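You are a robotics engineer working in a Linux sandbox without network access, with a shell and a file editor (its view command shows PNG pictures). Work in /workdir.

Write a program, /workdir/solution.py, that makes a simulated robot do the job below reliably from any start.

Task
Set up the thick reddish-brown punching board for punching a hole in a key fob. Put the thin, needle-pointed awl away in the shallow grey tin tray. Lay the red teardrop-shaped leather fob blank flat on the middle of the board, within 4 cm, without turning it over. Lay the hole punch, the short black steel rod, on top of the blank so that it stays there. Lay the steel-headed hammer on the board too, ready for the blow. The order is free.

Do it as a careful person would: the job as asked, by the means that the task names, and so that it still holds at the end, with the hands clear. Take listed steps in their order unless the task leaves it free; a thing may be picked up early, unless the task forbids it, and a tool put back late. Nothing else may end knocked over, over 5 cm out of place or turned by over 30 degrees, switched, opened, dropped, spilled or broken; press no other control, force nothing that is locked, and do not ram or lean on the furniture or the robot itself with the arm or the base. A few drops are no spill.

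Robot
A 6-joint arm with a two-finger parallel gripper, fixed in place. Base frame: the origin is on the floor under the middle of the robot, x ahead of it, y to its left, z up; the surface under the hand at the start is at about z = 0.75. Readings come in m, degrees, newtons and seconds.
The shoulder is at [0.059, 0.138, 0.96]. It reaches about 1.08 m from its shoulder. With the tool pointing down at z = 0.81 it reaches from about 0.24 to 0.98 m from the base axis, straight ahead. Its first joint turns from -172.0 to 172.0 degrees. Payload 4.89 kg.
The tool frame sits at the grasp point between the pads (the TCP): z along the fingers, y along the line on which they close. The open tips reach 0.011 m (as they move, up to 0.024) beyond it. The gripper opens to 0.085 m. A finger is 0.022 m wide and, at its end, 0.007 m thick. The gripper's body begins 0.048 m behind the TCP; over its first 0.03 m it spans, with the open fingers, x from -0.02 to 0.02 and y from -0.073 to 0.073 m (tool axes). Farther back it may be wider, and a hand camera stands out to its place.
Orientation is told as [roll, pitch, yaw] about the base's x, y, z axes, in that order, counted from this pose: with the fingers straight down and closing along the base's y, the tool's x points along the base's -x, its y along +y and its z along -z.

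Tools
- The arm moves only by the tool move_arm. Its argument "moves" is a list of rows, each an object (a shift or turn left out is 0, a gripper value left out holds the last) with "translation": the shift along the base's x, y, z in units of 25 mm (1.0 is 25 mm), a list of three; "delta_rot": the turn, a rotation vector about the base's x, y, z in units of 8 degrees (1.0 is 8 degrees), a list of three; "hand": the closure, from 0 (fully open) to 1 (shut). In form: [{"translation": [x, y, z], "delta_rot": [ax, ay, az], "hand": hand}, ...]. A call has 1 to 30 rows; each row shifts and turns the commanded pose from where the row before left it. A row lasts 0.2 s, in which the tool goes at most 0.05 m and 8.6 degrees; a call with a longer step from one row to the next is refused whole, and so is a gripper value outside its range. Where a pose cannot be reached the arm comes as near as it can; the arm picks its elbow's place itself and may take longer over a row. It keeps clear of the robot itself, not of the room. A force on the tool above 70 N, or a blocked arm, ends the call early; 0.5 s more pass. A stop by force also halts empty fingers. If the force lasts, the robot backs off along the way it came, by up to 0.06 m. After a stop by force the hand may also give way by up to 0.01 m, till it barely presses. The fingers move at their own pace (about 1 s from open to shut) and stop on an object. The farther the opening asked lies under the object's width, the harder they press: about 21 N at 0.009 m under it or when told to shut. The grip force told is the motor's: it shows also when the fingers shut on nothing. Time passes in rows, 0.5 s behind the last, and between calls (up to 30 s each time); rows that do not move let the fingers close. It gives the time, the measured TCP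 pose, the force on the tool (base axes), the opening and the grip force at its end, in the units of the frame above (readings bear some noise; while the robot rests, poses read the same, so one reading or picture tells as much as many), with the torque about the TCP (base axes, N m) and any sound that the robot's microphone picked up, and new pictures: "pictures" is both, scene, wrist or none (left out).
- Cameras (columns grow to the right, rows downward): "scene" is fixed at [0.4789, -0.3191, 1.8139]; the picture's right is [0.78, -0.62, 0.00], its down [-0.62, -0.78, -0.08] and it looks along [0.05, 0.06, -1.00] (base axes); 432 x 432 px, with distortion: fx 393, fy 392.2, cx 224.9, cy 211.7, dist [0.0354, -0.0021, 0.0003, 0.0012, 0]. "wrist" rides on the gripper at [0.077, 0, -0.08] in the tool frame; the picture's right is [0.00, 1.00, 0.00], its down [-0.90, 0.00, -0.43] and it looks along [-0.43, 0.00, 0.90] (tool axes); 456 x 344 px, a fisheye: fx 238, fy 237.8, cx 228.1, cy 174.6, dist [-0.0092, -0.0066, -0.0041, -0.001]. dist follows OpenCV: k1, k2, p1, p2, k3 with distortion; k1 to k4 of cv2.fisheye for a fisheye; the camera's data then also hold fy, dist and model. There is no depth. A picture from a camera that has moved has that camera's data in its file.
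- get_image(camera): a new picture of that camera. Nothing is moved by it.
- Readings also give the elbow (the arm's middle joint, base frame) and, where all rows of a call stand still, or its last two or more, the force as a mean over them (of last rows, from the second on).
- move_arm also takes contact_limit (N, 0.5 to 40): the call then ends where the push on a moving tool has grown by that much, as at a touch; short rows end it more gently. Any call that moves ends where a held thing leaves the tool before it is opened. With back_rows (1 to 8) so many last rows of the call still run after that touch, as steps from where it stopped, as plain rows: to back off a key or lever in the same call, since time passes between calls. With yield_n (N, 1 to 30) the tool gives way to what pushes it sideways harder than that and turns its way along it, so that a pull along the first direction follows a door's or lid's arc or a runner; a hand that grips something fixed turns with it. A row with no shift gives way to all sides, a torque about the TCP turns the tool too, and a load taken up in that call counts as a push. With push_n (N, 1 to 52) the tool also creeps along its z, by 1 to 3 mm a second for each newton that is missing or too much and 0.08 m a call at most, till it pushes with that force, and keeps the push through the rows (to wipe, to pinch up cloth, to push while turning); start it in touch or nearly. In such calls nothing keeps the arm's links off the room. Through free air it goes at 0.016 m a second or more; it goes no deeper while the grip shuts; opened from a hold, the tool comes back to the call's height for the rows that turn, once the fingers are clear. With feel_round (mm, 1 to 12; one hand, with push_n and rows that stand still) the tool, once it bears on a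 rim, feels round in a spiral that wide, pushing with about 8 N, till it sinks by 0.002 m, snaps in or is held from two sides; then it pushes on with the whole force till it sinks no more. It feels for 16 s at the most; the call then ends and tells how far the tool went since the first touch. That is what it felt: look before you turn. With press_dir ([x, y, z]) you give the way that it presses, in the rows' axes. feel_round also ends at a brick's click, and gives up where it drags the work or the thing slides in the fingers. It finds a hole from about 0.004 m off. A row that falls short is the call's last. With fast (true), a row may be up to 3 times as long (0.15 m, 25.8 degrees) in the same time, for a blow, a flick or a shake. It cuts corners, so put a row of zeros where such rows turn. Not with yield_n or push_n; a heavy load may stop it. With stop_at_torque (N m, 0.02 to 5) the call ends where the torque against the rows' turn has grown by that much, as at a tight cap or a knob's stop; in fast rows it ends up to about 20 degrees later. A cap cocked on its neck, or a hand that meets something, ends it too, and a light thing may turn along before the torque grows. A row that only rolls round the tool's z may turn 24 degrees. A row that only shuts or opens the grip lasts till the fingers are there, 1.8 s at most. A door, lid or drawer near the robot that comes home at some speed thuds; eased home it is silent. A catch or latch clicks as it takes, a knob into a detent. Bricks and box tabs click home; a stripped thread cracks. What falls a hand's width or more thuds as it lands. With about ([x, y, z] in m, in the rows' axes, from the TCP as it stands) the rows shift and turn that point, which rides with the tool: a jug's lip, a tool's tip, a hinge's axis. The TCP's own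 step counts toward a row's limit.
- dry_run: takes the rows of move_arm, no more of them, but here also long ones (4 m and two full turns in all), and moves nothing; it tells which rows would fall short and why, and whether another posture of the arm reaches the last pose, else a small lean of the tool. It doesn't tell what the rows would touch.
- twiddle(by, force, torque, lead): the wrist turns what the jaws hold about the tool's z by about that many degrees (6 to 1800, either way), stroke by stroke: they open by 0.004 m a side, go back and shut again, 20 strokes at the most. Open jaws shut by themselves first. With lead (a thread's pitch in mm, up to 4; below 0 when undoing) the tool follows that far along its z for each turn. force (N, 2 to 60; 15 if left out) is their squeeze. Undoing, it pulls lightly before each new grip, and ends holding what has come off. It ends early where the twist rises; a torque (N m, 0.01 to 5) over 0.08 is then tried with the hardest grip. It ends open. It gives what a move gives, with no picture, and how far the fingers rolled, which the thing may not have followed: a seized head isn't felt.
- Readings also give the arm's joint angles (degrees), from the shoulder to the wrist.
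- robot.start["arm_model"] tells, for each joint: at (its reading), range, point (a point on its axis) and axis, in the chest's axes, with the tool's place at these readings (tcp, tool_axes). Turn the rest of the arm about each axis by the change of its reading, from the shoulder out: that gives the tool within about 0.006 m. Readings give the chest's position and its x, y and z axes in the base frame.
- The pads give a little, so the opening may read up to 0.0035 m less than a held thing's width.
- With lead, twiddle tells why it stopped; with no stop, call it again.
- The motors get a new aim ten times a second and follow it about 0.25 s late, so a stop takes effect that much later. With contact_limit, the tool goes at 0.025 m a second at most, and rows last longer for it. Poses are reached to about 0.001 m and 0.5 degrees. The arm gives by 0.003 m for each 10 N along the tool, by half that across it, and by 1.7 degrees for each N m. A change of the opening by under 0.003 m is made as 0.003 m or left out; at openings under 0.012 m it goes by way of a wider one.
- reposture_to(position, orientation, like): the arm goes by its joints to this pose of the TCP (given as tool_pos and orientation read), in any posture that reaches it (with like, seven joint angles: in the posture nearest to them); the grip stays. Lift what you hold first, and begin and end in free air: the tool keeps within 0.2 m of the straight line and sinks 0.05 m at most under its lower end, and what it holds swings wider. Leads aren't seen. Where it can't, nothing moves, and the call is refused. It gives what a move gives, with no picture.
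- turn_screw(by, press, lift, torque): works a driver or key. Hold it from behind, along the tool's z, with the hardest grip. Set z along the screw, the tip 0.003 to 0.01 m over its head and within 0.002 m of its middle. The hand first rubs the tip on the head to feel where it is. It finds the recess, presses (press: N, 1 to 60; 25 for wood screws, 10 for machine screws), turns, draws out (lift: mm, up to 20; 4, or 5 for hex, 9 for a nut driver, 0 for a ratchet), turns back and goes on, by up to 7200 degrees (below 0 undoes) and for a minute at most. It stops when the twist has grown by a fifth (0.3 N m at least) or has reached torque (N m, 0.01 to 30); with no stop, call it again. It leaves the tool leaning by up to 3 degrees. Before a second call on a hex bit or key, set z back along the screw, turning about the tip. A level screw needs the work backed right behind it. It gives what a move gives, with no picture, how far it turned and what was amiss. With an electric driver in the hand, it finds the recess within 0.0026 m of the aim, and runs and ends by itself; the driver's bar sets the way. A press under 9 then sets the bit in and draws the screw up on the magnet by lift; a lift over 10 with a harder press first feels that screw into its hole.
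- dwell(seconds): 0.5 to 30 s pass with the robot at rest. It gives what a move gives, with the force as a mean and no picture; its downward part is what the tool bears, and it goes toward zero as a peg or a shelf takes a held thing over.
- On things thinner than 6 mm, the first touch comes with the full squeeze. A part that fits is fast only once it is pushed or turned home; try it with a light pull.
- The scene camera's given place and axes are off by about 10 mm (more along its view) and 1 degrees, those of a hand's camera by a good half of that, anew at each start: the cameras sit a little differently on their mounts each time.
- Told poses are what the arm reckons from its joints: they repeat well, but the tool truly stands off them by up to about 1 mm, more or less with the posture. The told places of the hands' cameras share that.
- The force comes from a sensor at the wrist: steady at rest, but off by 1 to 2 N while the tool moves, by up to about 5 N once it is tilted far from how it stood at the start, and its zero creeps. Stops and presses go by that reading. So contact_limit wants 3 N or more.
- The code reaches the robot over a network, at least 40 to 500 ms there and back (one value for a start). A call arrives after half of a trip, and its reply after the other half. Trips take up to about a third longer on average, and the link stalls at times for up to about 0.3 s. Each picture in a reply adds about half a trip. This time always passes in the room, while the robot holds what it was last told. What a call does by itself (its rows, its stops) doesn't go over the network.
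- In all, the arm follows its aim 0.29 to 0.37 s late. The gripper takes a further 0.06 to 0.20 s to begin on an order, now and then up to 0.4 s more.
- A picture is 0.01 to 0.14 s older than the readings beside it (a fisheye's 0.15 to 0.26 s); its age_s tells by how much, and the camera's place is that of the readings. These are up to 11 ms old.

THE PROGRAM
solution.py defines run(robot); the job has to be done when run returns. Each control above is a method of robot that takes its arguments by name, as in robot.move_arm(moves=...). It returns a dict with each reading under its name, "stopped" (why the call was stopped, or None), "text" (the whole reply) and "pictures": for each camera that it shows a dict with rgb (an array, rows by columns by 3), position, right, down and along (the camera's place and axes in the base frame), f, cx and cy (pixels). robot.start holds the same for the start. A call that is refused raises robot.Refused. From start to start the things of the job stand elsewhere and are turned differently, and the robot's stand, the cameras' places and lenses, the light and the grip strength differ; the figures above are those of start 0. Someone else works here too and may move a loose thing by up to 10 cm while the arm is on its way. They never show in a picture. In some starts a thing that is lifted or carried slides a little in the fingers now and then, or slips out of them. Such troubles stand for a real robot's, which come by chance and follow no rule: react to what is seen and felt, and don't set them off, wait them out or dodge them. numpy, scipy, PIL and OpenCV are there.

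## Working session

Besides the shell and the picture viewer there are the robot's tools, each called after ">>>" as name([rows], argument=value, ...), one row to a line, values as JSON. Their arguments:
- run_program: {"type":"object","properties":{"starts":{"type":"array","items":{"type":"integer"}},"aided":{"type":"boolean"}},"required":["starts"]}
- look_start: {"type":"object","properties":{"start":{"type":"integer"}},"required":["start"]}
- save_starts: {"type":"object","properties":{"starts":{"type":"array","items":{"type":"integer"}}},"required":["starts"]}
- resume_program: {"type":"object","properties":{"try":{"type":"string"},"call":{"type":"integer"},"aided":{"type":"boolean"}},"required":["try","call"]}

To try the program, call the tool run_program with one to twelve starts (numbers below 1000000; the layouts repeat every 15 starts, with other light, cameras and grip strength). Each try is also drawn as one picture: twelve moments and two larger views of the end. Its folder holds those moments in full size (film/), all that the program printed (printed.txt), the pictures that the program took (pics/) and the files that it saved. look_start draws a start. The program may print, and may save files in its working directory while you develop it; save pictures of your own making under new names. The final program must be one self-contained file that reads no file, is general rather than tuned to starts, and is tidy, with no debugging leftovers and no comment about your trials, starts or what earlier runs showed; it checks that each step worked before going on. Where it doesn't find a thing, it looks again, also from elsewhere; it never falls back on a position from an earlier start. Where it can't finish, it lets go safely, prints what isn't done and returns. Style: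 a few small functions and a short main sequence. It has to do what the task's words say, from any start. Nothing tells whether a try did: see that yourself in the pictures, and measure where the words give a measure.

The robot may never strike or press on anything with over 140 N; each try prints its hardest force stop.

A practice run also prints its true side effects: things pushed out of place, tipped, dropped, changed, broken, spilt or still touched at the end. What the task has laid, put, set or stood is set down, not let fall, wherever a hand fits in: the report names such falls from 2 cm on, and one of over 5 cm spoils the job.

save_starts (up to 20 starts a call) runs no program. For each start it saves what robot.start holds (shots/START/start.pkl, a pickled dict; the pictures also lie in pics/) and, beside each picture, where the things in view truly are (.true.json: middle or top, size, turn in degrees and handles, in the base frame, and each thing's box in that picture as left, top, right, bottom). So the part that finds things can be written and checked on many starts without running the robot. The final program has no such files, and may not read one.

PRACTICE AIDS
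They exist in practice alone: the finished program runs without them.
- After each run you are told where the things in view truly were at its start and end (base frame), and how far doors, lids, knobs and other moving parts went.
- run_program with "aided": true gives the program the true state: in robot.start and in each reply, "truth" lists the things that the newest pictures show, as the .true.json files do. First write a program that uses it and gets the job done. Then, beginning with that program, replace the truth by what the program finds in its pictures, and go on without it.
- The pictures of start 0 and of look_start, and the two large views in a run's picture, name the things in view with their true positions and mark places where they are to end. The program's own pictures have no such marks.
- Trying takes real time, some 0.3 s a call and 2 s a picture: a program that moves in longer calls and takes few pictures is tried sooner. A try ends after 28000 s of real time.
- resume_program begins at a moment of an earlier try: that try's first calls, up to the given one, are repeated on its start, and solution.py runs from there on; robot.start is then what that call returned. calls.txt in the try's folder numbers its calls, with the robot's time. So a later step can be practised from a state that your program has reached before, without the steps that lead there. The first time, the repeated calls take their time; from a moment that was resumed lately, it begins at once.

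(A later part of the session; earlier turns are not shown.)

```bash
cd /workdir && cp dev/sol.py solution.py && python -c "import solution" && wc -l solution.py && cat solution.py
```

```text
540 solution.py
"""Sets up the punching board: awl into the tray; blank, punch and hammer onto the board.

Things are found by matching their outlines in top views made from the camera pictures.
Each one is taken and set down by touch, then looked at, and laid again if it is not in place.
"""
from collections import Counter, namedtuple
from itertools import product

import cv2
import numpy as np
from scipy.optimize import least_squares
from scipy.spatial.transform import Rotation

BENCH = 0.75
BOARD_TOP = BENCH + 0.026
BOARD_HALF = np.array([0.133, 0.113])
BOARD_TINT = (0.3, 0.1, 0.06)  # against a picture's middle colour
HOVER = BOARD_TOP + 0.08  # the hand's height with its fingertips clear of all that lies about
FULLY_OPEN = 0.085
TRIES = 12

# Where a thing lies: its middle (x, y), its heading in degrees and the height of what it lies on.
Place = namedtuple("Place", "at heading floor")

# outline: clockwise, in mm; height: of that outline above the floor; pixel: scale of its top view;
# sure: least score of a sighting; tint: its colour against the board's; edges: share of plain
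# edges in the score; grip: where along it to take it; width: there; box: half the length and width
# within which its ends must lie at its goal; period: the turn after which it lies as well as before.
Thing = namedtuple("Thing", "name outline height pixel sure tint edges grip width box period",
                   defaults=((0, 0, 0), 1, 0, 0, None, 180))


def mirrored(half):
    return tuple(half + [(a, -b) for a, b in half[::-1] if b])


BOARD = Thing("board", ((-132, 102), (123, 112), (133, -113), (-133, -112)), 0, 0.003, 0.26)
TRAY = Thing("tray", mirrored([(-86, 66), (86, 66)]), 0.014, 0.002, 0.5, box=(0.085, 0.065))
AWL = Thing("awl", mirrored([(-46, 2.6), (46, 2.6)]), 0.003, 0.001, 0.27,
            tint=(-0.4, 0.085, 0.045), edges=0, width=0.006, box=(0.06, 0.012))
BLANK = Thing("blank", mirrored([(-45, 0), (-44, 5.5), (-40, 12), (-32, 18), (-22, 21.5), (-12, 22.3),
                                 (0, 21.5), (15, 18.4), (30, 12.7), (41, 6), (45, 0)]), 0.0035, 0.0015, 0.35,
              tint=(-0.43, 0.6, -0.06), edges=0.25, grip=-0.012, width=0.044, box=(0.065, 0.014))
PUNCH = Thing("punch", mirrored([(-48, 8.5), (-43, 8.5), (-43, 6), (15, 5.5), (47, 2.8)]), 0.006, 0.00125, 0.3,
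              tint=(-0.82, -0.01, -0.11), edges=0.25, grip=-0.005, width=0.012, box=(0.07, 0.011), period=360)
HAMMER = Thing("hammer", ((-129, 8), (-120, 13.5), (-104, 13), (-104, 9.5), (97, 10), (80, 45), (87, 62),
                          (115, 22), (125, 0), (123, -64), (131, -84), (97, -82), (104, -60), (102, -10),
                          (-104, -9.5), (-104, -13), (-120, -13.5), (-129, -8)), 0.015, 0.002, 0.45,
               grip=0.06, width=0.018, box=(0.149, 0.018), period=360)


def unit(angle):
    return np.array([np.cos(np.radians(angle)), np.sin(np.radians(angle))])


def wrap(angle, period=360):
    return (angle + period / 2) % period - period / 2


def bearing(at):
    return np.degrees(np.arctan2(at[1], at[0]))


def axes(heading):
    """Rows: the directions along a heading and to its left."""
    return np.array([unit(heading), unit(heading + 90)])


def offset(points, place):
    """How far points lie from a place, along it and to its left."""
    return (points - place.at) @ axes(place.heading).T


def beside(place, along, left, turn=0, rise=0):
    """The place that lies so far along and to the left of another, turned and raised against it."""
    return Place(place.at + [along, left] @ axes(place.heading), place.heading + turn, place.floor + rise)


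def lies_within(thing, place, goal, box):
    length = np.abs(thing.outline)[:, 0].max() / 1000
    return (abs(offset(place.at + np.outer([-length, length], unit(place.heading)), goal)) < box).all()


class Unfinished(Exception):
    """A step cannot be done."""


# ---------------------------------------------------------------- seeing

def camera_pose(picture, error):
    frame = np.array([picture["right"], picture["down"], picture["along"]]).T
    return picture["position"] + frame @ error[:3], frame @ Rotation.from_rotvec(error[3:]).as_matrix()


def top_view(picture, error, centre, half, z, pixel):
    """The level z from straight above: log brightness and two log colour ratios, which of its
    pixels the picture shows, and where they lie."""
    steps = np.arange(-round(half / pixel), round(half / pixel) + 1) * pixel
    grid = np.dstack(np.meshgrid(steps, steps, indexing="ij")) + centre
    origin, frame = camera_pose(picture, error)
    x, y, depth = np.moveaxis((np.insert(grid, 2, z, axis=2) - origin) @ frame, 2, 0)
    k, r = picture["dist"], np.hypot(x, y) + 1e-9
    fisheye = picture["model"] == "fisheye"
    angle = np.arctan2(r, depth) if fisheye else r / depth
    scale = angle / r * np.polyval([k[3], k[2], k[1], k[0], 1] if fisheye else [k[4], k[1], k[0], 1], angle ** 2)
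    u, v = picture["f"] * x * scale, picture["fy"] * y * scale
    column, row = np.float32(u + picture["cx"]), np.float32(v + picture["cy"])
    rgb = np.float32(picture["rgb"])
    shown = (column > 2) & (row > 2) & (column < rgb.shape[1] - 3) & (row < rgb.shape[0] - 3)
    if fisheye:
        shown &= (np.hypot(u, v) < 232) & ((v < 38) | (abs(u) < 54))  # the lens's rim and the open fingers
    rgb = cv2.GaussianBlur(rgb, (0, 0), 0.45 * pixel * picture["f"] / (origin[2] - z))
    red, green, blue = np.moveaxis(np.log(cv2.remap(rgb, column, row, cv2.INTER_CUBIC).clip(0) + 12), 2, 0)
    return np.dstack([(red + green + blue) / 3, red - green, green - blue]), shown, grid


def mount_error(pictures, centre):
    """The shift and turn of the wrist camera that make its views of the board's speckles agree."""
    def rays(picture, points):
        origin, frame = camera_pose(picture, np.zeros(6))
        return (np.insert(points, 2, BOARD_TOP, axis=1) - origin) @ frame

    def landing(picture, beams, error):
        origin, frame = camera_pose(picture, error)
        beams = beams @ frame.T
        return (origin + beams * (BOARD_TOP - origin[2]) / beams[:, 2:])[:, :2]

    def misfit(error):
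        return np.ravel([landing(pictures[-1], first, error) - landing(p, beams, error) for p, beams in others])

    views = [top_view(p, np.zeros(6), centre, 0.13, BOARD_TOP, 0.001)[0][..., 0] for p in pictures]
    views = [cv2.GaussianBlur(v, (0, 0), 1) - cv2.GaussianBlur(v, (0, 0), 6) for v in views]
    spots = np.array(list(product(range(60, 201, 14), repeat=2)))
    first, others = rays(pictures[-1], centre + (spots - 130) / 1000), []
    for picture, view in zip(pictures[:-1], views):
        moved = [cv2.minMaxLoc(cv2.matchTemplate(view[i - 50:i + 51, j - 50:j + 51],
                                                 views[-1][i - 16:i + 17, j - 16:j + 17],
                                                 cv2.TM_CCOEFF_NORMED))[3][::-1] for i, j in spots]
        others.append((picture, rays(picture, centre + (spots + moved - 34 - 130) / 1000)))
    error = np.zeros(6)
    for scale in (0.003, 0.0007):
        error = least_squares(misfit, error, bounds=(-0.04, 0.04), loss="cauchy", f_scale=scale).x
    return error


def unlikeness(view, colour):
    return np.float32(np.linalg.norm((cv2.GaussianBlur(view, (0, 0), 0.8) - colour) * [0.05, 1, 1], axis=2))


def border_maps(thing, view, shown, unlike):
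    """For every 15 degrees: how much each pixel looks like a border of the thing that faces that way."""
    def shifted(image, step):
        return cv2.warpAffine(image, np.float32([[1, 0, -step[1]], [0, 1, -step[0]]]), image.shape)

    gx, gy = np.gradient(cv2.GaussianBlur(view, (0, 0), 0.8) * np.float32([1, 2.5, 1.25]), axis=(0, 1))
    edge = ((gx + 1j * gy) ** 2).sum(2) / ((gx ** 2 + gy ** 2).sum(2) + 0.025 ** 2)
    unlike = unlike.clip(0, max(0.2, thing.tint[1]))
    shown = cv2.erode(np.uint8(shown), np.ones((7, 7))) > 0
    for angle in range(0, 360, 15):
        inside, outside = shifted(unlike, -2.2 * unit(angle)), shifted(unlike, 2.8 * unit(angle))
        likeness = (thing.edges * (edge * np.exp(-2j * np.radians(angle))).real
                    + (1 - thing.edges) * (outside - inside) / (outside + inside + 0.02))
        yield np.float32(np.where(shown, likeness, thing.sure / 2))


def outline_scores(thing, maps):
    """For each pixel, the best score of the thing's outline about it (of its worse side) and that heading."""
    corners = np.array(thing.outline) / 1000 / thing.pixel
    points, facing = [], []
    for corner, side in zip(corners, np.roll(corners, -1, 0) - corners):
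        count = max(1, round(np.hypot(*side) / 2.5))
        points += [corner + side * (i + 0.5) / count for i in range(count)]
        facing += [np.degrees(np.arctan2(side[1], side[0])) + 90] * count
    points, rim = np.array(points), int(np.hypot(*corners.T).max()) + 1
    left = np.int_(points[:, 1] > 0)
    size = len(maps[0]) - 2 * rim
    best, headings = np.full((2, size, size), -1, np.float32)
    for heading in range(0, 360, 2):
        sums = np.zeros((2, size, size), np.float32)
        for (i, j), angle, side in zip(np.int_(np.rint(points @ axes(heading))) + rim, facing, left):
            sums[side] += maps[round((angle + heading) / 15) % 24][i:i + size, j:j + size]
        score = np.minimum(*sums / np.float32(np.bincount(left))[:, None, None])
        headings[score > best] = heading
        best = np.maximum(best, score)
    return np.pad(best, rim), np.pad(headings, rim)


class Eyes:
    """Finds things in pictures. What it knows of the board tells it heights and colours."""

    def __init__(self):
        self.board = None
        self.board_colour = np.zeros(3)
        self.error = np.zeros(6)

    def on_board(self, points, margin=0):
        return (abs(offset(points, self.board)) < BOARD_HALF + margin).all(-1)

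    def note_colour(self, picture, centre, half):
        view, shown, _ = top_view(picture, self.error, centre, half, BOARD_TOP, 0.003)
        self.board_colour = np.median(view[shown], axis=0)

    def sight(self, thing, picture, centre, reach):
        """The score and place of the best sighting of a thing within reach of a point."""
        best = (0, None)
        half = reach + np.hypot(*np.transpose(thing.outline)).max() / 1000
        for floor in (BOARD_TOP,) if thing is BOARD else (BENCH, BOARD_TOP):
            view, shown, grid = top_view(picture, self.error, centre, half, floor + thing.height, thing.pixel)
            possible = np.linalg.norm(grid - centre, axis=2) < reach
            if thing is not BOARD:
                possible &= self.on_board(grid, 0.01) if floor == BOARD_TOP else ~self.on_board(grid, -0.01)
            if possible.any():
                unlike = unlikeness(view, self.board_colour + thing.tint)
                scores, headings = outline_scores(thing, list(border_maps(thing, view, shown, unlike)))
                if thing is BOARD:
                    scores *= cv2.blur(np.where(shown, 1 - unlike / 0.1, 0.5).clip(0), (60, 60))
                top = np.unravel_index((scores * possible).argmax(), scores.shape)
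                if scores[top] > best[0]:
                    best = (scores[top], Place(grid[top], float(headings[top]), floor))
        return best

    def board_in(self, picture, near):
        """The board's place, heading to the robot's left, or None."""
        score, board = self.sight(BOARD, picture, near, 0.12)
        left = bearing(near) + 90
        return board._replace(heading=left + wrap(board.heading - left, 180)) if score > BOARD.sure else None


# ---------------------------------------------------------------- moving

def finger_reach(width):
    """How far the fingertips stand out beyond the TCP at an opening."""
    return np.interp(width, [0.017, 0.034, 0.042, 0.059, 0.085], [0.0239, 0.0228, 0.0217, 0.0186, 0.0104])


def lean_for(point):
    """The least outward lean of the tool, as a rotation vector, with which the arm reaches a point."""
    out = point[:2] - [0.06, 0]
    radius = np.sqrt(max(out @ out - 0.136 ** 2, 0))
    for lean in np.arange(0, 40, 0.5):
        cos, sin = unit(lean)
        if np.hypot(radius - 0.1 * cos - 0.242 * sin, point[2] - 0.96 + 0.242 * cos - 0.1 * sin) < 0.8:
            break
    return lean * np.append(unit(bearing(out) - bearing((radius, 0.136)) - 90), 0)


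class Arm:
    """Straight moves with the fingers down. Each move tells whether it ran to its end."""

    def __init__(self, robot):
        self.robot, self.closure = robot, 0.0
        self.note(robot.start)

    def note(self, reading):
        self.reading, self.width = reading, reading["gripper_width"]
        self.at, self.z = np.array(reading["tool_pos"][:2]), reading["tool_pos"][2]
        wound = reading["joint angles"][0] - reading["joint angles"][-1]
        self.yaw = wound + wrap(reading["orientation"][2] - wound)

    def send(self, rows, **options):
        for first in range(0, len(rows), 30):
            moves = [dict(row, hand=self.closure) for row in rows[first:first + 30]]
            self.note(self.robot.move_arm(moves=moves, **options))
            if self.reading["stopped"]:
                return False
        return True

    def go(self, at, z, yaw=None, step=0.04, **options):
        def turn(share):
            return (Rotation.from_rotvec(lean + share * leaning, degrees=True)
                    * Rotation.from_euler("z", self.yaw + share * turning, degrees=True))

        shift, turning = np.append(at - self.at, z - self.z), 0 if yaw is None else yaw - self.yaw
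        lean = Rotation.from_euler("xyz", self.reading["orientation"], degrees=True)
        lean = (lean * Rotation.from_euler("z", -self.yaw, degrees=True)).as_rotvec(degrees=True)
        leaning = lean_for(np.append(at, z)) - lean
        count = int(max(np.linalg.norm(shift) / step, (abs(turning) + np.linalg.norm(leaning)) / 7)) + 1
        turns = [(turn((i + 1) / count) * turn(i / count).inv()).as_rotvec(degrees=True) for i in range(count)]
        return self.send([{"translation": list(shift / count / 0.025), "delta_rot": list(t / 8)} for t in turns],
                         **options)

    def touch_down(self, force=3):
        """Sinks till something is felt. Gives the height of the fingertips there."""
        self.go(self.at, BENCH - 0.005 + finger_reach(self.width), step=0.003, contact_limit=force)
        return self.z - finger_reach(self.width)

    def grip(self, width):
        if self.closure != 1 - width / FULLY_OPEN:
            self.closure = 1 - width / FULLY_OPEN
            self.send([{}])

    def holds(self, thing):
        return abs(self.width - thing.width) < 0.005

    def withdraw(self):
        """Lets go, rises clear and opens wide."""
        self.grip(min(self.width + 0.012, FULLY_OPEN))
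        self.go(self.at, max(self.z, HOVER), step=0.02)
        self.grip(FULLY_OPEN)

    def picture(self, at, z, yaw, camera="wrist"):
        """Takes a picture from the height z, standing back from a spot that the tool has to lean toward."""
        roll, pitch, _ = np.radians(lean_for(np.append(at, z)))
        self.go(at + (z - BOARD_TOP) * np.array([pitch, -roll]), z, yaw)
        self.send([{}] * 2, pictures=camera)
        return self.reading["pictures"][camera]


def wrist_yaws(thing, place, goal, yaw_now):
    """The tool's yaws for taking a thing and for laying it that keep the wrist farthest from its stops."""
    def strain(yaws):
        wound = np.subtract(yaws, [bearing(place.at) - 12, bearing(goal.at) - 12])
        return abs(wound).max() + 0.05 * abs(yaws[0] - yaw_now)

    return min(((place.heading + a, goal.heading + b) for a, b in product(range(-720, 541, 180), repeat=2)
                if (a - b) % thing.period == 0), key=strain)


# ---------------------------------------------------------------- the job

class Job:
    def __init__(self, robot):
        self.arm, self.eyes = Arm(robot), Eyes()
        self.overview = []
        self.places = {}
        self.first_places = {}
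        self.dropped = set()
        self.misses = Counter()

    def above(self, board):
        return self.arm.picture(board.at, BOARD_TOP + 0.25, 0)

    def find_board(self):
        """Finds the board, and on it the wrist camera's colours and mounting error."""
        arm, eyes = self.arm, self.eyes
        for stand in (arm.at, (0.4, -0.4), (0.4, 0.3)):
            scene = arm.picture(stand, max(arm.z, BENCH + 0.25), 0, "scene")
            eyes.note_colour(scene, scene["position"][:2], 0.6)
            eyes.board_colour += BOARD_TINT
            _, guess = eyes.sight(BOARD, scene, np.array([0.65, 0]), 0.7)
            picture = self.above(guess)
            eyes.note_colour(picture, guess.at, 0.06)
            board = eyes.board_in(picture, guess.at)
            if board:
                pictures = [arm.picture(board.at + (0, yaw / 4000), BOARD_TOP + 0.16, yaw) for yaw in (80, -80, 0)]
                eyes.error = mount_error(pictures, board.at)
                eyes.note_colour(pictures[-1], board.at, 0.08)
                eyes.board = eyes.board_in(self.above(board), board.at) or board
                return
        raise Unfinished("the board is not to be seen")

    def check_board(self):
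        known = self.eyes.board
        seen = self.eyes.board_in(self.above(known), known.at)
        if seen and np.linalg.norm(seen.at - known.at) > 0.02:
            self.eyes.board = seen

    def survey(self, ahead):
        stands = [beside(self.eyes.board, 0, left).at for left in (0.02, 0.2)]
        stands += [np.array([ahead, y]) for y in (0.05, -0.2, -0.45, -0.7)]
        self.overview = [(at, self.arm.picture(at, BENCH + 0.27, 0)) for at in stands]

    def guesses(self, thing):
        """Where to look: where it was last, then the likeliest spots in the overview and in new ones."""
        if thing in self.places:
            yield self.places[thing]
        for ahead in (None, 0.5, 0.58):
            if ahead:
                self.survey(ahead)
            sightings = [self.eyes.sight(thing, picture, at, 0.2) for at, picture in self.overview]
            for score, place in sorted(sightings, key=lambda sighting: -sighting[0])[:3]:
                if score > 0.7 * thing.sure:
                    yield place

    def look(self, thing, at, z, yaw):
        score, place = self.eyes.sight(thing, self.arm.picture(at, z, yaw), at, 0.14)
        if score > thing.sure:
            self.places[thing] = place
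            return place
        return None

    def find(self, thing):
        for guess in self.guesses(thing):
            for yaw in (0, -90):
                place = self.look(thing, guess.at, guess.floor + 0.19, yaw)
                if place:
                    return place
        raise Unfinished(f"the {thing.name} is not to be seen")

    def line_up(self, thing, place, goal):
        """Brings the open hand close over a thing. Gives where it lies as seen from there, or None."""
        for _ in range(4):
            yaw, _ = wrist_yaws(thing, place, goal, self.arm.yaw)
            seen = self.look(thing, beside(place, thing.grip, 0).at, HOVER, yaw)
            if seen is None or np.linalg.norm(seen.at - place.at) < 0.025:
                return seen
            place = seen
        return None

    def by_tray(self, at):
        return TRAY in self.places and (abs(offset(at, self.places[TRAY])) < (0.14, 0.12)).all()

    def take(self, thing, at, yaw):
        """Feels for the surface with a fingertip on either side of a thing and shuts there. For a thin
        thing the tips stay in touch, or they would climb over it, but not on the tray's rim."""
        arm = self.arm
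        arm.grip(thing.width + max(0.014, 2 * thing.height))
        arm.go(at, HOVER, yaw)
        surface = arm.touch_down()
        on_rim = self.by_tray(at) and surface > BENCH + 0.004
        arm.go(at, surface + finger_reach(thing.width) + (0.001 if thing.height > 0.005 or on_rim else -0.0007))
        arm.grip(max(thing.width - 0.012, 0))
        return arm.holds(thing)

    def shove(self, thing, place):
        """Pushes a thing toward open ground with the shut fingertips."""
        arm, board = self.arm, self.eyes.board
        target = board if self.eyes.on_board(place.at, -0.02) else beside(board, 0, 0.35)
        way = bearing(target.at - place.at)
        behind = 0.016 + (np.array(thing.outline) @ unit(place.heading - way + 180) / 1000).max()
        arm.grip(0)
        arm.go(place.at - behind * unit(way), HOVER, wrap(way + 30, 180) - 30)
        arm.touch_down()
        arm.go(arm.at + 0.06 * unit(way), arm.z, step=0.003, push_n=2)
        arm.withdraw()

    def loosen(self, thing):
        """Searches afresh for a thing that the fingers keep missing and, if it can, shifts it."""
        self.misses[thing] += 1
        self.overview = []
        del self.places[thing]
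        place = self.find(thing)
        if thing is not HAMMER and not self.by_tray(place.at):
            self.shove(thing, place)

    def route(self, thing, end, yaw):
        """Stops on the way. The board is entered and left clear of its corners, small things lengthwise."""
        board, start = self.eyes.board, self.arm.at
        lane, crossing = 0.1, yaw
        if thing is not HAMMER:
            midway = (self.arm.yaw + yaw) / 2
            lane, crossing = 0, midway + wrap(board.heading + 90 - midway, 180)
        inside, outside = [(beside(board, lane, left).at, crossing) for left in (0.05, 0.22)]
        far = [offset(at, board)[1] > 0.2 or abs(offset(at, board)[0]) > 0.2 for at in (start, end)]
        if far[0] != far[1]:
            gate = [outside, inside] if far[0] else [inside, outside]
        else:
            gate = [inside] if thing is HAMMER else []
        return [(start, None)] + gate + [(end, yaw)]

    def bring(self, thing, end, yaw, floor):
        """Carries the held thing low and sets it down by touch. Tells whether it stayed in the hand till then."""
        arm = self.arm
        z = BOARD_TOP + (0.042 if HAMMER in self.first_places else 0.018) + finger_reach(thing.width)
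        arm.go(arm.at, arm.z + 0.008, step=0.004, contact_limit=20)
        arrived = all(arm.go(at, z, turn, step=0.025) and arm.holds(thing) for at, turn in self.route(thing, end, yaw))
        for _ in range(2):
            if arm.holds(thing) and arm.touch_down(8 if thing is HAMMER else 3) < floor + 0.012:
                return arrived and arm.holds(thing)
        return False

    def move(self, thing, place, goal):
        """One try at taking a thing to a goal. After misses it is taken at other spots along it."""
        arm = self.arm
        along = thing.grip + (0, 0, 0.015, -0.015, 0)[self.misses[thing] % 5] * (thing is not BLANK)
        self.misses[thing] += 1
        place = self.line_up(thing, place, goal)
        if place is None:
            return
        taking, laying = wrist_yaws(thing, place, goal, arm.yaw)
        if self.take(thing, beside(place, along, 0).at, taking):
            self.misses[thing] = 0
            self.first_places.setdefault(thing, place)
            self.dropped.add(thing)
            if self.bring(thing, goal.at + along * unit(place.heading + laying - taking), laying, goal.floor):
                self.dropped.remove(thing)
            self.places[thing] = place._replace(at=arm.at - along * unit(place.heading + arm.yaw - taking))
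        arm.withdraw()

    def goal(self, thing):
        if thing is AWL:
            return beside(self.find(TRAY), 0, 0, turn=35)
        if thing is BLANK:
            self.check_board()
            return beside(self.eyes.board, 0, -0.008)
        if thing is PUNCH:
            return beside(self.find(BLANK), 0.01, 0, rise=BLANK.height)
        return beside(self.eyes.board, -0.005, 0.053, turn=2)

    def settled(self, thing, place, goal):
        """Whether a thing lies in its place, set down by the hand. An awl that the fingers
        cannot get at any more may lie anywhere inside the tray."""
        if thing is AWL and self.misses[AWL]:
            return lies_within(AWL, place, self.places[TRAY], TRAY.box)
        return thing not in self.dropped and lies_within(thing, place, goal, thing.box)

    def lay(self, thing):
        """Works at a thing till it is seen in its place. Tells whether it needed that."""
        for attempt in range(TRIES):
            goal, place = self.goal(thing), self.find(thing)
            if self.settled(thing, place, goal):
                return attempt > 0
            if thing is BLANK and PUNCH in self.first_places and self.eyes.on_board(self.find(PUNCH).at):
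                self.move(PUNCH, self.places[PUNCH], self.first_places[PUNCH])
            elif self.misses[thing] % 5 == 4:
                self.loosen(thing)
            else:
                self.move(thing, place, goal)
        raise Unfinished(f"the {thing.name} could not be laid in its place")

    def lay_all(self):
        """Goes through the steps till a whole round finds nothing to move. Gives what is left undone."""
        for _ in range(4):
            moved, undone = False, []
            for thing in (AWL, BLANK, PUNCH, HAMMER):
                try:
                    moved |= self.lay(thing)
                except Unfinished as reason:
                    undone.append(f"{thing.name}: {reason}")
            if not moved:
                return undone
        return undone + ["the things did not stay in their places"]

    def stand_back(self):
        if self.arm.reading["grip_force"] > 5 and self.arm.width > 0.002:
            self.arm.touch_down()
        self.arm.withdraw()
        self.arm.go(self.arm.at, BENCH + 0.25)
        self.arm.go((0.55, -0.1), BENCH + 0.27, 0)


def run(robot):
    job = Job(robot)
    try:
        job.find_board()
        undone = job.lay_all()
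    except (Unfinished, robot.Refused) as reason:
        undone = [f"the set-up as a whole: {reason}"]
    job.stand_back()
    print("Not done: " + "; ".join(undone) if undone else "Done: all four things are in their places.")
```

>>> run_program(starts=[100,101,102,103,104,105,106,107], aided=false)

```text
start 100: the program ran to its end; ended at 297 s after 133 calls; force stops 0; side effects: none; picture: runs/018_start100/film.png
truly, at the start (base frame, m): scratch awl middle [0.91, -0.168, 0.778], turned -83.0 degrees; tin tray top [0.56, -0.48, 0.75], turned -90.0 degrees; key fob blank middle [0.392, -0.175, 0.752], turned -175.0 degrees; punching board middle [0.874, -0.189, 0.767], turned -90.0 degrees; hole punch middle [0.503, -0.152, 0.756], turned -90.0 degrees; cobbler hammer middle [0.403, -0.597, 0.765], turned -90.0 degrees
truly, at the end (base frame, m): scratch awl middle [0.55, -0.488, 0.754], turned -55.0 degrees; tin tray top [0.56, -0.48, 0.75], turned -90.0 degrees; key fob blank middle [0.883, -0.188, 0.777], turned 91.0 degrees; punching board middle [0.874, -0.189, 0.767], turned -90.0 degrees; hole punch middle [0.882, -0.178, 0.785], turned 0.0 degrees; cobbler hammer middle [0.832, -0.188, 0.791], turned -88.0 degrees; strap end middle [0.677, 0.143, 0.801], turned to -2.1 degrees (shut -70.0, open 70.0); zip slider middle [0.716, 0.159, 0.833], slid to 0.0 (shut 0.0, open 0.119); pouch mouth middle [0.777, 0.107, 0.807], turned to -0.0 degrees (shut 0.0, open 26.0); wax lump middle [0.775, -0.301, 0.78], turned -90.0 degrees; leather pouch middle [0.771, 0.112, 0.791], turned -7.0 degrees; wrist strap middle [0.672, 0.143, 0.737]; steel plate middle [0.808, -0.24, 0.754], turned -90.0 degrees; wrist strap middle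 [0.852, 0.113, 0.814]; pouch mouth middle [0.879, 0.063, 0.803], turned to -0.0 degrees (shut 0.0, open 26.0); strapless pouch middle [0.878, 0.064, 0.786], turned 31.0 degrees
truly, parts that move: pouch mouth turns from 0 (shut) to 26 (open) degrees: -0 at the start, -0 to -0 on the way, -0 at the end; strap end turns from -70 (shut) to 70 (open) degrees: -1.5 at the start, -2.1 to 0 on the way, -2.1 at the end; pouch mouth turns from 0 (shut) to 26 (open) degrees: -0 at the start, -0 to -0 on the way, -0 at the end; pouch mouth turns from 0 (shut) to 26 (open) degrees: -0 at the start, -0 to -0 on the way, -0 at the end; zip slider slides from 0 (shut) to 109 (open) mm: -0 at the start, -0 to -0 on the way, -0 at the end; strap end turns from -70 (shut) to 70 (open) degrees: -1.5 at the start, -1.6 to -1.5 on the way, -1.6 at the end; strap end turns from -70 (shut) to 70 (open) degrees: -0.9 at the start, -1 to -0.9 on the way, -0.9 at the end; zip slider slides from 0 (shut) to 122 (open) mm: 0 at the start, 0 to 0 on the way, 0 at the end
Done: all four things are in their places.

start 101: the program ran to its end; ended at 289 s after 133 calls; force stops 0; side effects: none; picture: runs/018_start101/film.png
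truly, at the start (base frame, m): scratch awl middle [0.91, -0.118, 0.778], turned -83.0 degrees; tin tray top [0.431, -0.218, 0.75], turned -180.0 degrees; key fob blank middle [0.579, -0.196, 0.752], turned 49.0 degrees; punching board middle [0.874, -0.139, 0.767], turned -90.0 degrees; hole punch middle [0.503, -0.102, 0.756], turned -90.0 degrees; cobbler hammer middle [0.418, -0.56, 0.765], turned 89.0 degrees; zip slider middle [0.716, 0.209, 0.833], slid to 0.0 (shut 0.0, open 0.119); strap end middle [0.684, 0.345, 0.82], turned to -2.5 degrees (shut -70.0, open 70.0); strap end middle [0.677, 0.193, 0.801], turned to -2.0 degrees (shut -70.0, open 70.0); strap end middle [0.717, 0.414, 0.823], turned to -0.4 degrees (shut -70.0, open 70.0); wrist strap middle [0.68, 0.345, 0.757]; pouch mouth middle [0.801, 0.319, 0.844], turned to -0.0 degrees (shut 0.0, open 26.0); wrist strap middle [0.672, 0.193, 0.737]; zip slider middle [0.749, 0.456, 0.856], slid to -0.0 (shut 0.0, open 0.148); leather pouch middle [0.796, 0.317, 0.825], turned -1.0 degrees; pouch mouth middle [0.777, 0.157, 0.807], turned to -0.0 degrees (shut 0.0, open 26.0)
truly, at the end (base frame, m): scratch awl middle [0.424, -0.205, 0.754], turned -145.0 degrees; tin tray top [0.431, -0.218, 0.75], turned -180.0 degrees; key fob blank middle [0.883, -0.139, 0.777], turned -93.0 degrees; punching board middle [0.874, -0.139, 0.767], turned -90.0 degrees; hole punch middle [0.884, -0.151, 0.785], turned 175.0 degrees; cobbler hammer middle [0.832, -0.144, 0.791], turned -88.0 degrees; tin tray middle [0.431, -0.218, 0.757], turned -180.0 degrees; wax lump middle [0.775, -0.251, 0.78], turned -90.0 degrees; strap end middle [0.677, 0.193, 0.801], turned to -2.1 degrees (shut -70.0, open 70.0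); steel plate middle [0.808, -0.19, 0.754], turned -90.0 degrees; zip slider middle [0.716, 0.209, 0.833], slid to 0.0 (shut 0.0, open 0.119); pouch mouth middle [0.777, 0.157, 0.807], turned to -0.0 degrees (shut 0.0, open 26.0); leather pouch middle [0.771, 0.162, 0.791], turned -7.0 degrees; wrist strap middle [0.672, 0.193, 0.737]; pouch mouth middle [0.879, 0.113, 0.803], turned to -0.0 degrees (shut 0.0, open 26.0); wrist strap middle [0.852, 0.163, 0.814]
truly, parts that move: zip slider slides from 0 (shut) to 119 (open) mm: 0 at the start, 0 to 0 on the way, 0 at the end; strap end turns from -70 (shut) to 70 (open) degrees: -2.5 at the start, -2.5 to -2.5 on the way, -2.5 at the end; strap end turns from -70 (shut) to 70 (open) degrees: -2 at the start, -2.1 to -2 on the way, -2.1 at the end; strap end turns from -70 (shut) to 70 (open) degrees: -0.4 at the start, -0.4 to -0.4 on the way, -0.4 at the end; pouch mouth turns from 0 (shut) to 26 (open) degrees: -0 at the start, -0 to -0 on the way, -0 at the end; zip slider slides from 0 (shut) to 148 (open) mm: -0 at the start, -0 to -0 on the way, -0 at the end; pouch mouth turns from 0 (shut) to 26 (open) degrees: -0 at the start, -0 to -0 on the way, -0 at the end; pouch mouth turns from 0 (shut) to 26 (open) degrees: -0 at the start, -0 to -0 on the way, -0 at the end
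Done: all four things are in their places.

start 102: the program ran to its end; ended at 287 s after 133 calls; force stops 0; side effects: none; picture: runs/018_start102/film.png
truly, at the start (base frame, m): scratch awl middle [0.91, -0.119, 0.778], turned -83.0 degrees; tin tray top [0.56, -0.43, 0.75], turned -90.0 degrees; key fob blank middle [0.394, -0.179, 0.752], turned 123.0 degrees; punching board middle [0.874, -0.139, 0.767], turned -90.0 degrees; hole punch middle [0.503, -0.102, 0.756], turned -90.0 degrees; cobbler hammer middle [0.421, -0.659, 0.765], turned -107.0 degrees; strap end middle [0.677, 0.193, 0.801], turned to -2.0 degrees (shut -70.0, open 70.0); zip slider middle [0.716, 0.209, 0.833], slid to 0.0 (shut 0.0, open 0.119); wrist strap middle [0.672, 0.193, 0.737]; strap end middle [0.684, 0.345, 0.82], turned to -2.5 degrees (shut -70.0, open 70.0); pouch mouth middle [0.777, 0.157, 0.807], turned to -0.0 degrees (shut 0.0, open 26.0); zip slider middle [0.794, 0.122, 0.818], slid to 0.0 (shut 0.0, open 0.122); leather pouch middle [0.771, 0.162, 0.791], turned -7.0 degrees; zip slider middle [0.725, 0.372, 0.842], slid to 0.0 (shut 0.0, open 0.139); wrist strap middle [0.68, 0.345, 0.757]; pouch mouth middle [0.802, 0.319, 0.844], turned to -0.0 degrees (shut 0.0, open 26.0)
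truly, at the end (base frame, m): scratch awl middle [0.547, -0.437, 0.754], turned -57.0 degrees; tin tray top [0.56, -0.43, 0.75], turned -90.0 degrees; key fob blank middle [0.884, -0.139, 0.777], turned 89.0 degrees; punching board middle [0.874, -0.139, 0.767], turned -90.0 degrees; hole punch middle [0.882, -0.128, 0.785], turned -5.0 degrees; cobbler hammer middle [0.833, -0.136, 0.791], turned -90.0 degrees; wax lump middle [0.775, -0.251, 0.78], turned -90.0 degrees; strap end middle [0.677, 0.193, 0.801], turned to -2.1 degrees (shut -70.0, open 70.0); steel plate middle [0.808, -0.19, 0.754], turned -90.0 degrees; zip slider middle [0.716, 0.209, 0.833], slid to 0.0 (shut 0.0, open 0.119); pouch mouth middle [0.777, 0.157, 0.807], turned to -0.0 degrees (shut 0.0, open 26.0); leather pouch middle [0.771, 0.162, 0.791], turned -7.0 degrees; tin tray middle [0.56, -0.43, 0.757], turned -90.0 degrees; wrist strap middle [0.672, 0.193, 0.737]; pouch mouth middle [0.879, 0.113, 0.803], turned to -0.0 degrees (shut 0.0, open 26.0); wrist strap middle [0.852, 0.163, 0.814]
truly, parts that move: strap end turns from -70 (shut) to 70 (open) degrees: -2 at the start, -2 to -2 on the way, -2 at the end; zip slider slides from 0 (shut) to 119 (open) mm: 0 at the start, 0 to 0 on the way, 0 at the end; strap end turns from -70 (shut) to 70 (open) degrees: -2.5 at the start, -2.5 to -2.5 on the way, -2.5 at the end; pouch mouth turns from 0 (shut) to 26 (open) degrees: -0 at the start, -0 to -0 on the way, -0 at the end; zip slider slides from 0 (shut) to 122 (open) mm: 0 at the start, 0 to 0 on the way, 0 at the end; zip slider slides from 0 (shut) to 139 (open) mm: 0 at the start, 0 to 0 on the way, 0 at the end; pouch mouth turns from 0 (shut) to 26 (open) degrees: -0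 at the start, -0 to -0 on the way, -0 at the end; pouch mouth turns from 0 (shut) to 26 (open) degrees: -0 at the start, -0 to -0 on the way, -0 at the end
Done: all four things are in their places.

start 103: the program ran to its end; ended at 305 s after 133 calls; force stops 0; side effects: none; picture: runs/018_start103/film.png
truly, at the start (base frame, m): scratch awl middle [0.91, -0.118, 0.778], turned -83.0 degrees; tin tray top [0.507, -0.351, 0.75], turned 86.0 degrees; key fob blank middle [0.448, -0.166, 0.752], turned -21.0 degrees; punching board middle [0.874, -0.139, 0.767], turned -90.0 degrees; hole punch middle [0.503, -0.102, 0.756], turned -90.0 degrees; cobbler hammer middle [0.408, -0.673, 0.765], turned -99.0 degrees; strap end middle [0.677, 0.193, 0.801], turned to -2.0 degrees (shut -70.0, open 70.0); zip slider middle [0.716, 0.209, 0.833], slid to 0.0 (shut 0.0, open 0.119); wax lump middle [0.775, -0.251, 0.78], turned -90.0 degrees; pouch mouth middle [0.777, 0.157, 0.807], turned to -0.0 degrees (shut 0.0, open 26.0); steel plate middle [0.808, -0.19, 0.754], turned -90.0 degrees; leather pouch middle [0.771, 0.162, 0.791], turned -7.0 degrees; tin tray middle [0.507, -0.351, 0.757], turned 86.0 degrees; wrist strap middle [0.672, 0.193, 0.737]; wrist strap middle [0.852, 0.163, 0.814]; pouch mouth middle [0.879, 0.113, 0.803], turned to -0.0 degrees (shut 0.0, open 26.0)
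truly, at the end (base frame, m): scratch awl middle [0.497, -0.359, 0.754], turned -59.0 degrees; tin tray top [0.507, -0.351, 0.75], turned 86.0 degrees; key fob blank middle [0.88, -0.138, 0.777], turned -93.0 degrees; punching board middle [0.874, -0.139, 0.767], turned -90.0 degrees; hole punch middle [0.881, -0.151, 0.785], turned 177.0 degrees; cobbler hammer middle [0.829, -0.138, 0.791], turned -88.0 degrees; wax lump middle [0.775, -0.251, 0.78], turned -90.0 degrees; tin tray middle [0.507, -0.351, 0.757], turned 86.0 degrees; strap end middle [0.677, 0.193, 0.801], turned to -2.1 degrees (shut -70.0, open 70.0); steel plate middle [0.808, -0.19, 0.754], turned -90.0 degrees; zip slider middle [0.716, 0.209, 0.833], slid to 0.0 (shut 0.0, open 0.119); pouch mouth middle [0.777, 0.157, 0.807], turned to -0.0 degrees (shut 0.0, open 26.0); leather pouch middle [0.771, 0.162, 0.791], turned -7.0 degrees; wrist strap middle [0.672, 0.193, 0.737]; pouch mouth middle [0.879, 0.113, 0.803], turned to -0.0 degrees (shut 0.0, open 26.0); wrist strap middle [0.852, 0.163, 0.814]
truly, parts that move: strap end turns from -70 (shut) to 70 (open) degrees: -2 at the start, -2.5 to 0 on the way, -2.1 at the end; zip slider slides from 0 (shut) to 119 (open) mm: 0 at the start, 0 to 0 on the way, 0 at the end; pouch mouth turns from 0 (shut) to 26 (open) degrees: -0 at the start, -0 to -0 on the way, -0 at the end; pouch mouth turns from 0 (shut) to 26 (open) degrees: -0 at the start, -0 to -0 on the way, -0 at the end; pouch mouth turns from 0 (shut) to 26 (open) degrees: -0 at the start, -0 to -0 on the way, -0 at the end; pouch mouth turns from 0 (shut) to 26 (open) degrees: -0 at the start, -0 to -0 on the way, -0 at the end; strap end turns from -70 (shut) to 70 (open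) degrees: -1.5 at the start, -1.7 to -1.5 on the way, -1.7 at the end; strap end turns from -70 (shut) to 70 (open) degrees: -0.9 at the start, -1 to -0.7 on the way, -0.7 at the end
Done: all four things are in their places.

start 104: the program ran to its end; ended at 294 s after 133 calls; force stops 0; side effects: none; picture: runs/018_start104/film.png
truly, at the start (base frame, m): scratch awl middle [0.91, -0.168, 0.778], turned -83.0 degrees; tin tray top [0.56, -0.48, 0.75], turned -90.0 degrees; key fob blank middle [0.447, -0.302, 0.752], turned 29.0 degrees; punching board middle [0.874, -0.189, 0.767], turned -90.0 degrees; hole punch middle [0.503, -0.152, 0.756], turned -90.0 degrees; cobbler hammer middle [0.403, -0.597, 0.765], turned -90.0 degrees; tin tray middle [0.56, -0.48, 0.757], turned -90.0 degrees; wax lump middle [0.775, -0.301, 0.78], turned -90.0 degrees; wrist strap tab middle [0.65, -0.643, 0.753], turned -90.0 degrees; ring tab middle [0.794, -0.49, 0.753], turned 10.0 degrees; strap end middle [0.65, -0.676, 0.752], turned to 0.0 degrees (shut -70.0, open 70.0)
truly, at the end (base frame, m): scratch awl middle [0.551, -0.488, 0.754], turned -55.0 degrees; tin tray top [0.56, -0.48, 0.75], turned -90.0 degrees; key fob blank middle [0.882, -0.189, 0.777], turned -98.0 degrees; punching board middle [0.874, -0.189, 0.767], turned -90.0 degrees; hole punch middle [0.88, -0.203, 0.785], turned 171.0 degrees; cobbler hammer middle [0.832, -0.19, 0.791], turned -90.0 degrees; strap end middle [0.677, 0.143, 0.801], turned to -2.1 degrees (shut -70.0, open 70.0); zip slider middle [0.716, 0.159, 0.833], slid to 0.0 (shut 0.0, open 0.119); pouch mouth middle [0.777, 0.107, 0.807], turned to -0.0 degrees (shut 0.0, open 26.0);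 wax lump middle [0.775, -0.301, 0.78], turned -90.0 degrees; leather pouch middle [0.771, 0.112, 0.791], turned -7.0 degrees; wrist strap middle [0.672, 0.143, 0.737]; steel plate middle [0.808, -0.24, 0.754], turned -90.0 degrees; wrist strap middle [0.852, 0.113, 0.814]; pouch mouth middle [0.879, 0.063, 0.803], turned to -0.0 degrees (shut 0.0, open 26.0); strapless pouch middle [0.878, 0.064, 0.786], turned 31.0 degrees
truly, parts that move: strap end turns from -70 (shut) to 70 (open) degrees: 0 at the start, -2.1 to 0 on the way, -2.1 at the end; strap end turns from -70 (shut) to 70 (open) degrees: -1.5 at the start, -1.6 to -1.5 on the way, -1.6 at the end; pouch mouth turns from 0 (shut) to 26 (open) degrees: -0 at the start, -0 to -0 on the way, -0 at the end; strap end turns from -70 (shut) to 70 (open) degrees: -0.9 at the start, -0.9 to -0.7 on the way, -0.7 at the end; pouch mouth turns from 0 (shut) to 26 (open) degrees: -0 at the start, -0 to -0 on the way, -0 at the end; pouch mouth turns from 0 (shut) to 26 (open) degrees: -0 at the start, -0 to -0 on the way, -0 at the end; zip slider slides from 0 (shut) to 109 (open) mm: -0 at the start, -0 to -0 on the way, -0 at the end; zip slider slides from 0 (shut) to 122 (open) mm: 0 at the start, 0 to 0 on the way, 0 at the end
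Done: all four things are in their places.

start 105: the program ran to its end; ended at 285 s after 133 calls; force stops 0; side effects: none; picture: runs/018_start105/film.png
truly, at the start (base frame, m): scratch awl middle [0.91, -0.168, 0.778], turned -83.0 degrees; tin tray top [0.57, -0.422, 0.75], turned 6.0 degrees; key fob blank middle [0.604, -0.142, 0.752], turned 95.0 degrees; punching board middle [0.874, -0.189, 0.767], turned -90.0 degrees; hole punch middle [0.503, -0.152, 0.756], turned -90.0 degrees; cobbler hammer middle [0.403, -0.597, 0.765], turned -90.0 degrees; strap end middle [0.677, 0.143, 0.801], turned to -2.0 degrees (shut -70.0, open 70.0); zip slider middle [0.716, 0.159, 0.833], slid to 0.0 (shut 0.0, open 0.119); pouch mouth middle [0.777, 0.107, 0.807], turned to -0.0 degrees (shut 0.0, open 26.0); leather pouch middle [0.771, 0.112, 0.791], turned -7.0 degrees; wrist strap middle [0.672, 0.143, 0.737]; wrist strap middle [0.852, 0.113, 0.814]; pouch mouth middle [0.879, 0.063, 0.803], turned to -0.0 degrees (shut 0.0, open 26.0); steel plate middle [0.808, -0.24, 0.754], turned -90.0 degrees; wax lump middle [0.775, -0.301, 0.78], turned -90.0 degrees; strapless pouch middle [0.878, 0.064, 0.786], turned 31.0 degrees
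truly, at the end (base frame, m): scratch awl middle [0.562, -0.411, 0.754], turned -139.0 degrees; tin tray top [0.57, -0.422, 0.75], turned 6.0 degrees; key fob blank middle [0.882, -0.191, 0.777], turned 87.0 degrees; punching board middle [0.874, -0.189, 0.767], turned -90.0 degrees; hole punch middle [0.883, -0.18, 0.785], turned -5.0 degrees; cobbler hammer middle [0.832, -0.191, 0.791], turned -90.0 degrees; strap end middle [0.677, 0.143, 0.801], turned to -2.1 degrees (shut -70.0, open 70.0); zip slider middle [0.716, 0.159, 0.833], slid to 0.0 (shut 0.0, open 0.119); pouch mouth middle [0.777, 0.107, 0.807], turned to -0.0 degrees (shut 0.0, open 26.0); wax lump middle [0.775, -0.301, 0.78], turned -90.0 degrees; leather pouch middle [0.771, 0.112, 0.791], turned -7.0 degrees; wrist strap middle [0.672, 0.143, 0.737]; steel plate middle [0.808, -0.24, 0.754], turned -90.0 degrees; tin tray middle [0.57, -0.422, 0.757], turned 6.0 degrees; wrist strap middle [0.852, 0.113, 0.814]; pouch mouth middle [0.879, 0.063, 0.803], turned to -0.0 degrees (shut 0.0, open 26.0)
truly, parts that move: strap end turns from -70 (shut) to 70 (open) degrees: -2 at the start, -2.1 to 0 on the way, -2.1 at the end; zip slider slides from 0 (shut) to 119 (open) mm: 0 at the start, 0 to 0 on the way, 0 at the end; pouch mouth turns from 0 (shut) to 26 (open) degrees: -0 at the start, -0 to -0 on the way, -0 at the end; pouch mouth turns from 0 (shut) to 26 (open) degrees: -0 at the start, -0 to -0 on the way, -0 at the end; pouch mouth turns from 0 (shut) to 26 (open) degrees: -0 at the start, -0 to -0 on the way, -0 at the end; strap end turns from -70 (shut) to 70 (open) degrees: -1.5 at the start, -1.6 to -1.5 on the way, -1.6 at the end; strap end turns from -70 (shut) to 70 (open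) degrees: -0.9 at the start, -1 to -0.9 on the way, -1 at the end; zip slider slides from 0 (shut) to 109 (open) mm: -0 at the start, -0 to -0 on the way, -0 at the end
Done: all four things are in their places.

start 106: the program ran to its end; ended at 374 s after 167 calls; force stops 0; side effects: none; picture: runs/018_start106/film.png
truly, at the start (base frame, m): scratch awl middle [0.91, -0.119, 0.778], turned -83.0 degrees; tin tray top [0.56, -0.43, 0.75], turned -90.0 degrees; key fob blank middle [0.424, -0.263, 0.752], turned -97.0 degrees; punching board middle [0.874, -0.139, 0.767], turned -90.0 degrees; hole punch middle [0.503, -0.102, 0.756], turned -90.0 degrees; cobbler hammer middle [0.403, -0.547, 0.765], turned -90.0 degrees; wax lump middle [0.775, -0.251, 0.78], turned -90.0 degrees
truly, at the end (base frame, m): scratch awl middle [0.55, -0.437, 0.754], turned -55.0 degrees; tin tray top [0.56, -0.43, 0.75], turned -90.0 degrees; key fob blank middle [0.883, -0.143, 0.778], turned 89.0 degrees; punching board middle [0.874, -0.139, 0.767], turned -90.0 degrees; hole punch middle [0.883, -0.131, 0.785], turned -5.0 degrees; cobbler hammer middle [0.832, -0.142, 0.791], turned -88.0 degrees; wax lump middle [0.775, -0.251, 0.78], turned -90.0 degrees; strap end middle [0.677, 0.193, 0.801], turned to -2.2 degrees (shut -70.0, open 70.0); steel plate middle [0.808, -0.19, 0.754], turned -90.0 degrees; zip slider middle [0.716, 0.209, 0.833], slid to 0.0 (shut 0.0, open 0.119); pouch mouth middle [0.777, 0.157, 0.807], turned to -0.0 degrees (shut 0.0, open 26.0); leather pouch middle [0.771, 0.162, 0.791], turned -7.0 degrees; tin tray middle [0.56, -0.43, 0.757], turned -90.0 degrees; wrist strap middle [0.673, 0.193, 0.737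]; pouch mouth middle [0.879, 0.113, 0.803], turned to -0.0 degrees (shut 0.0, open 26.0); wrist strap middle [0.852, 0.163, 0.814]
truly, parts that move: strap end turns from -70 (shut) to 70 (open) degrees: -1.5 at the start, -1.7 to -1.5 on the way, -1.7 at the end; pouch mouth turns from 0 (shut) to 26 (open) degrees: -0 at the start, -0 to -0 on the way, -0 at the end; strap end turns from -70 (shut) to 70 (open) degrees: -0.9 at the start, -0.9 to -0.7 on the way, -0.7 at the end; strap end turns from -70 (shut) to 70 (open) degrees: -1.5 at the start, -2.5 to 0 on the way, -2.2 at the end; zip slider slides from 0 (shut) to 109 (open) mm: -0 at the start, -0 to -0 on the way, -0 at the end; pouch mouth turns from 0 (shut) to 26 (open) degrees: -0 at the start, -0 to -0 on the way, -0 at the end; pouch mouth turns from 0 (shut) to 26 (open) degrees: -0 at the start, -0 to -0 on the way, -0 at the end; zip slider slides from 0 (shut) to 122 (open) mm: 0 at the start, 0 to 0 on the way, 0 at the end
Done: all four things are in their places.

start 107: the program ran to its end; ended at 310 s after 133 calls; force stops 0; side effects: none; picture: runs/018_start107/film.png
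truly, at the start (base frame, m): scratch awl middle [0.96, -0.168, 0.778], turned -83.0 degrees; tin tray top [0.493, -0.352, 0.75], turned -90.0 degrees; key fob blank middle [0.636, -0.458, 0.752], turned 117.0 degrees; punching board middle [0.924, -0.189, 0.767], turned -90.0 degrees; hole punch middle [0.553, -0.152, 0.756], turned -90.0 degrees; cobbler hammer middle [0.485, -0.717, 0.765], turned -100.0 degrees; tin tray middle [0.493, -0.352, 0.757], turned -90.0 degrees
truly, at the end (base frame, m): scratch awl middle [0.483, -0.361, 0.754], turned -55.0 degrees; tin tray top [0.493, -0.352, 0.75], turned -90.0 degrees; key fob blank middle [0.935, -0.19, 0.777], turned 88.0 degrees; punching board middle [0.924, -0.189, 0.767], turned -90.0 degrees; hole punch middle [0.936, -0.18, 0.785], turned -7.0 degrees; cobbler hammer middle [0.884, -0.192, 0.791], turned -88.0 degrees; tin tray middle [0.493, -0.352, 0.757], turned -90.0 degrees; strap end middle [0.727, 0.143, 0.801], turned to -2.1 degrees (shut -70.0, open 70.0); zip slider middle [0.766, 0.159, 0.833], slid to 0.0 (shut 0.0, open 0.119); pouch mouth middle [0.827, 0.107, 0.807], turned to -0.0 degrees (shut 0.0, open 26.0); wrist strap middle [0.722, 0.143, 0.737]; wax lump middle [0.825, -0.301, 0.78], turned -90.0 degrees; leather pouch middle [0.821, 0.112, 0.791], turned -7.0 degrees; steel plate middle [0.858, -0.24, 0.754], turned -90.0 degrees
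truly, parts that move: strap end turns from -70 (shut) to 70 (open) degrees: -1.5 at the start, -2.1 to 0 on the way, -2.1 at the end; pouch mouth turns from 0 (shut) to 26 (open) degrees: -0 at the start, -0 to -0 on the way, -0 at the end; pouch mouth turns from 0 (shut) to 26 (open) degrees: -0 at the start, -0 to -0 on the way, -0 at the end; zip slider slides from 0 (shut) to 122 (open) mm: 0 at the start, 0 to 0 on the way, 0 at the end; pouch mouth turns from 0 (shut) to 26 (open) degrees: -0 at the start, -0 to -0 on the way, -0 at the end; strap end turns from -70 (shut) to 70 (open) degrees: -1.5 at the start, -1.6 to -1.5 on the way, -1.6 at the end; strap end turns from -70 (shut) to 70 (open) degrees: -0.9 at the start, -1 to -0.9 on the way, -1 at the end; zip slider slides from 0 (shut) to 109 (open) mm: -0 at the start, -0 to -0 on the way, -0 at the end
Done: all four things are in their places.
```

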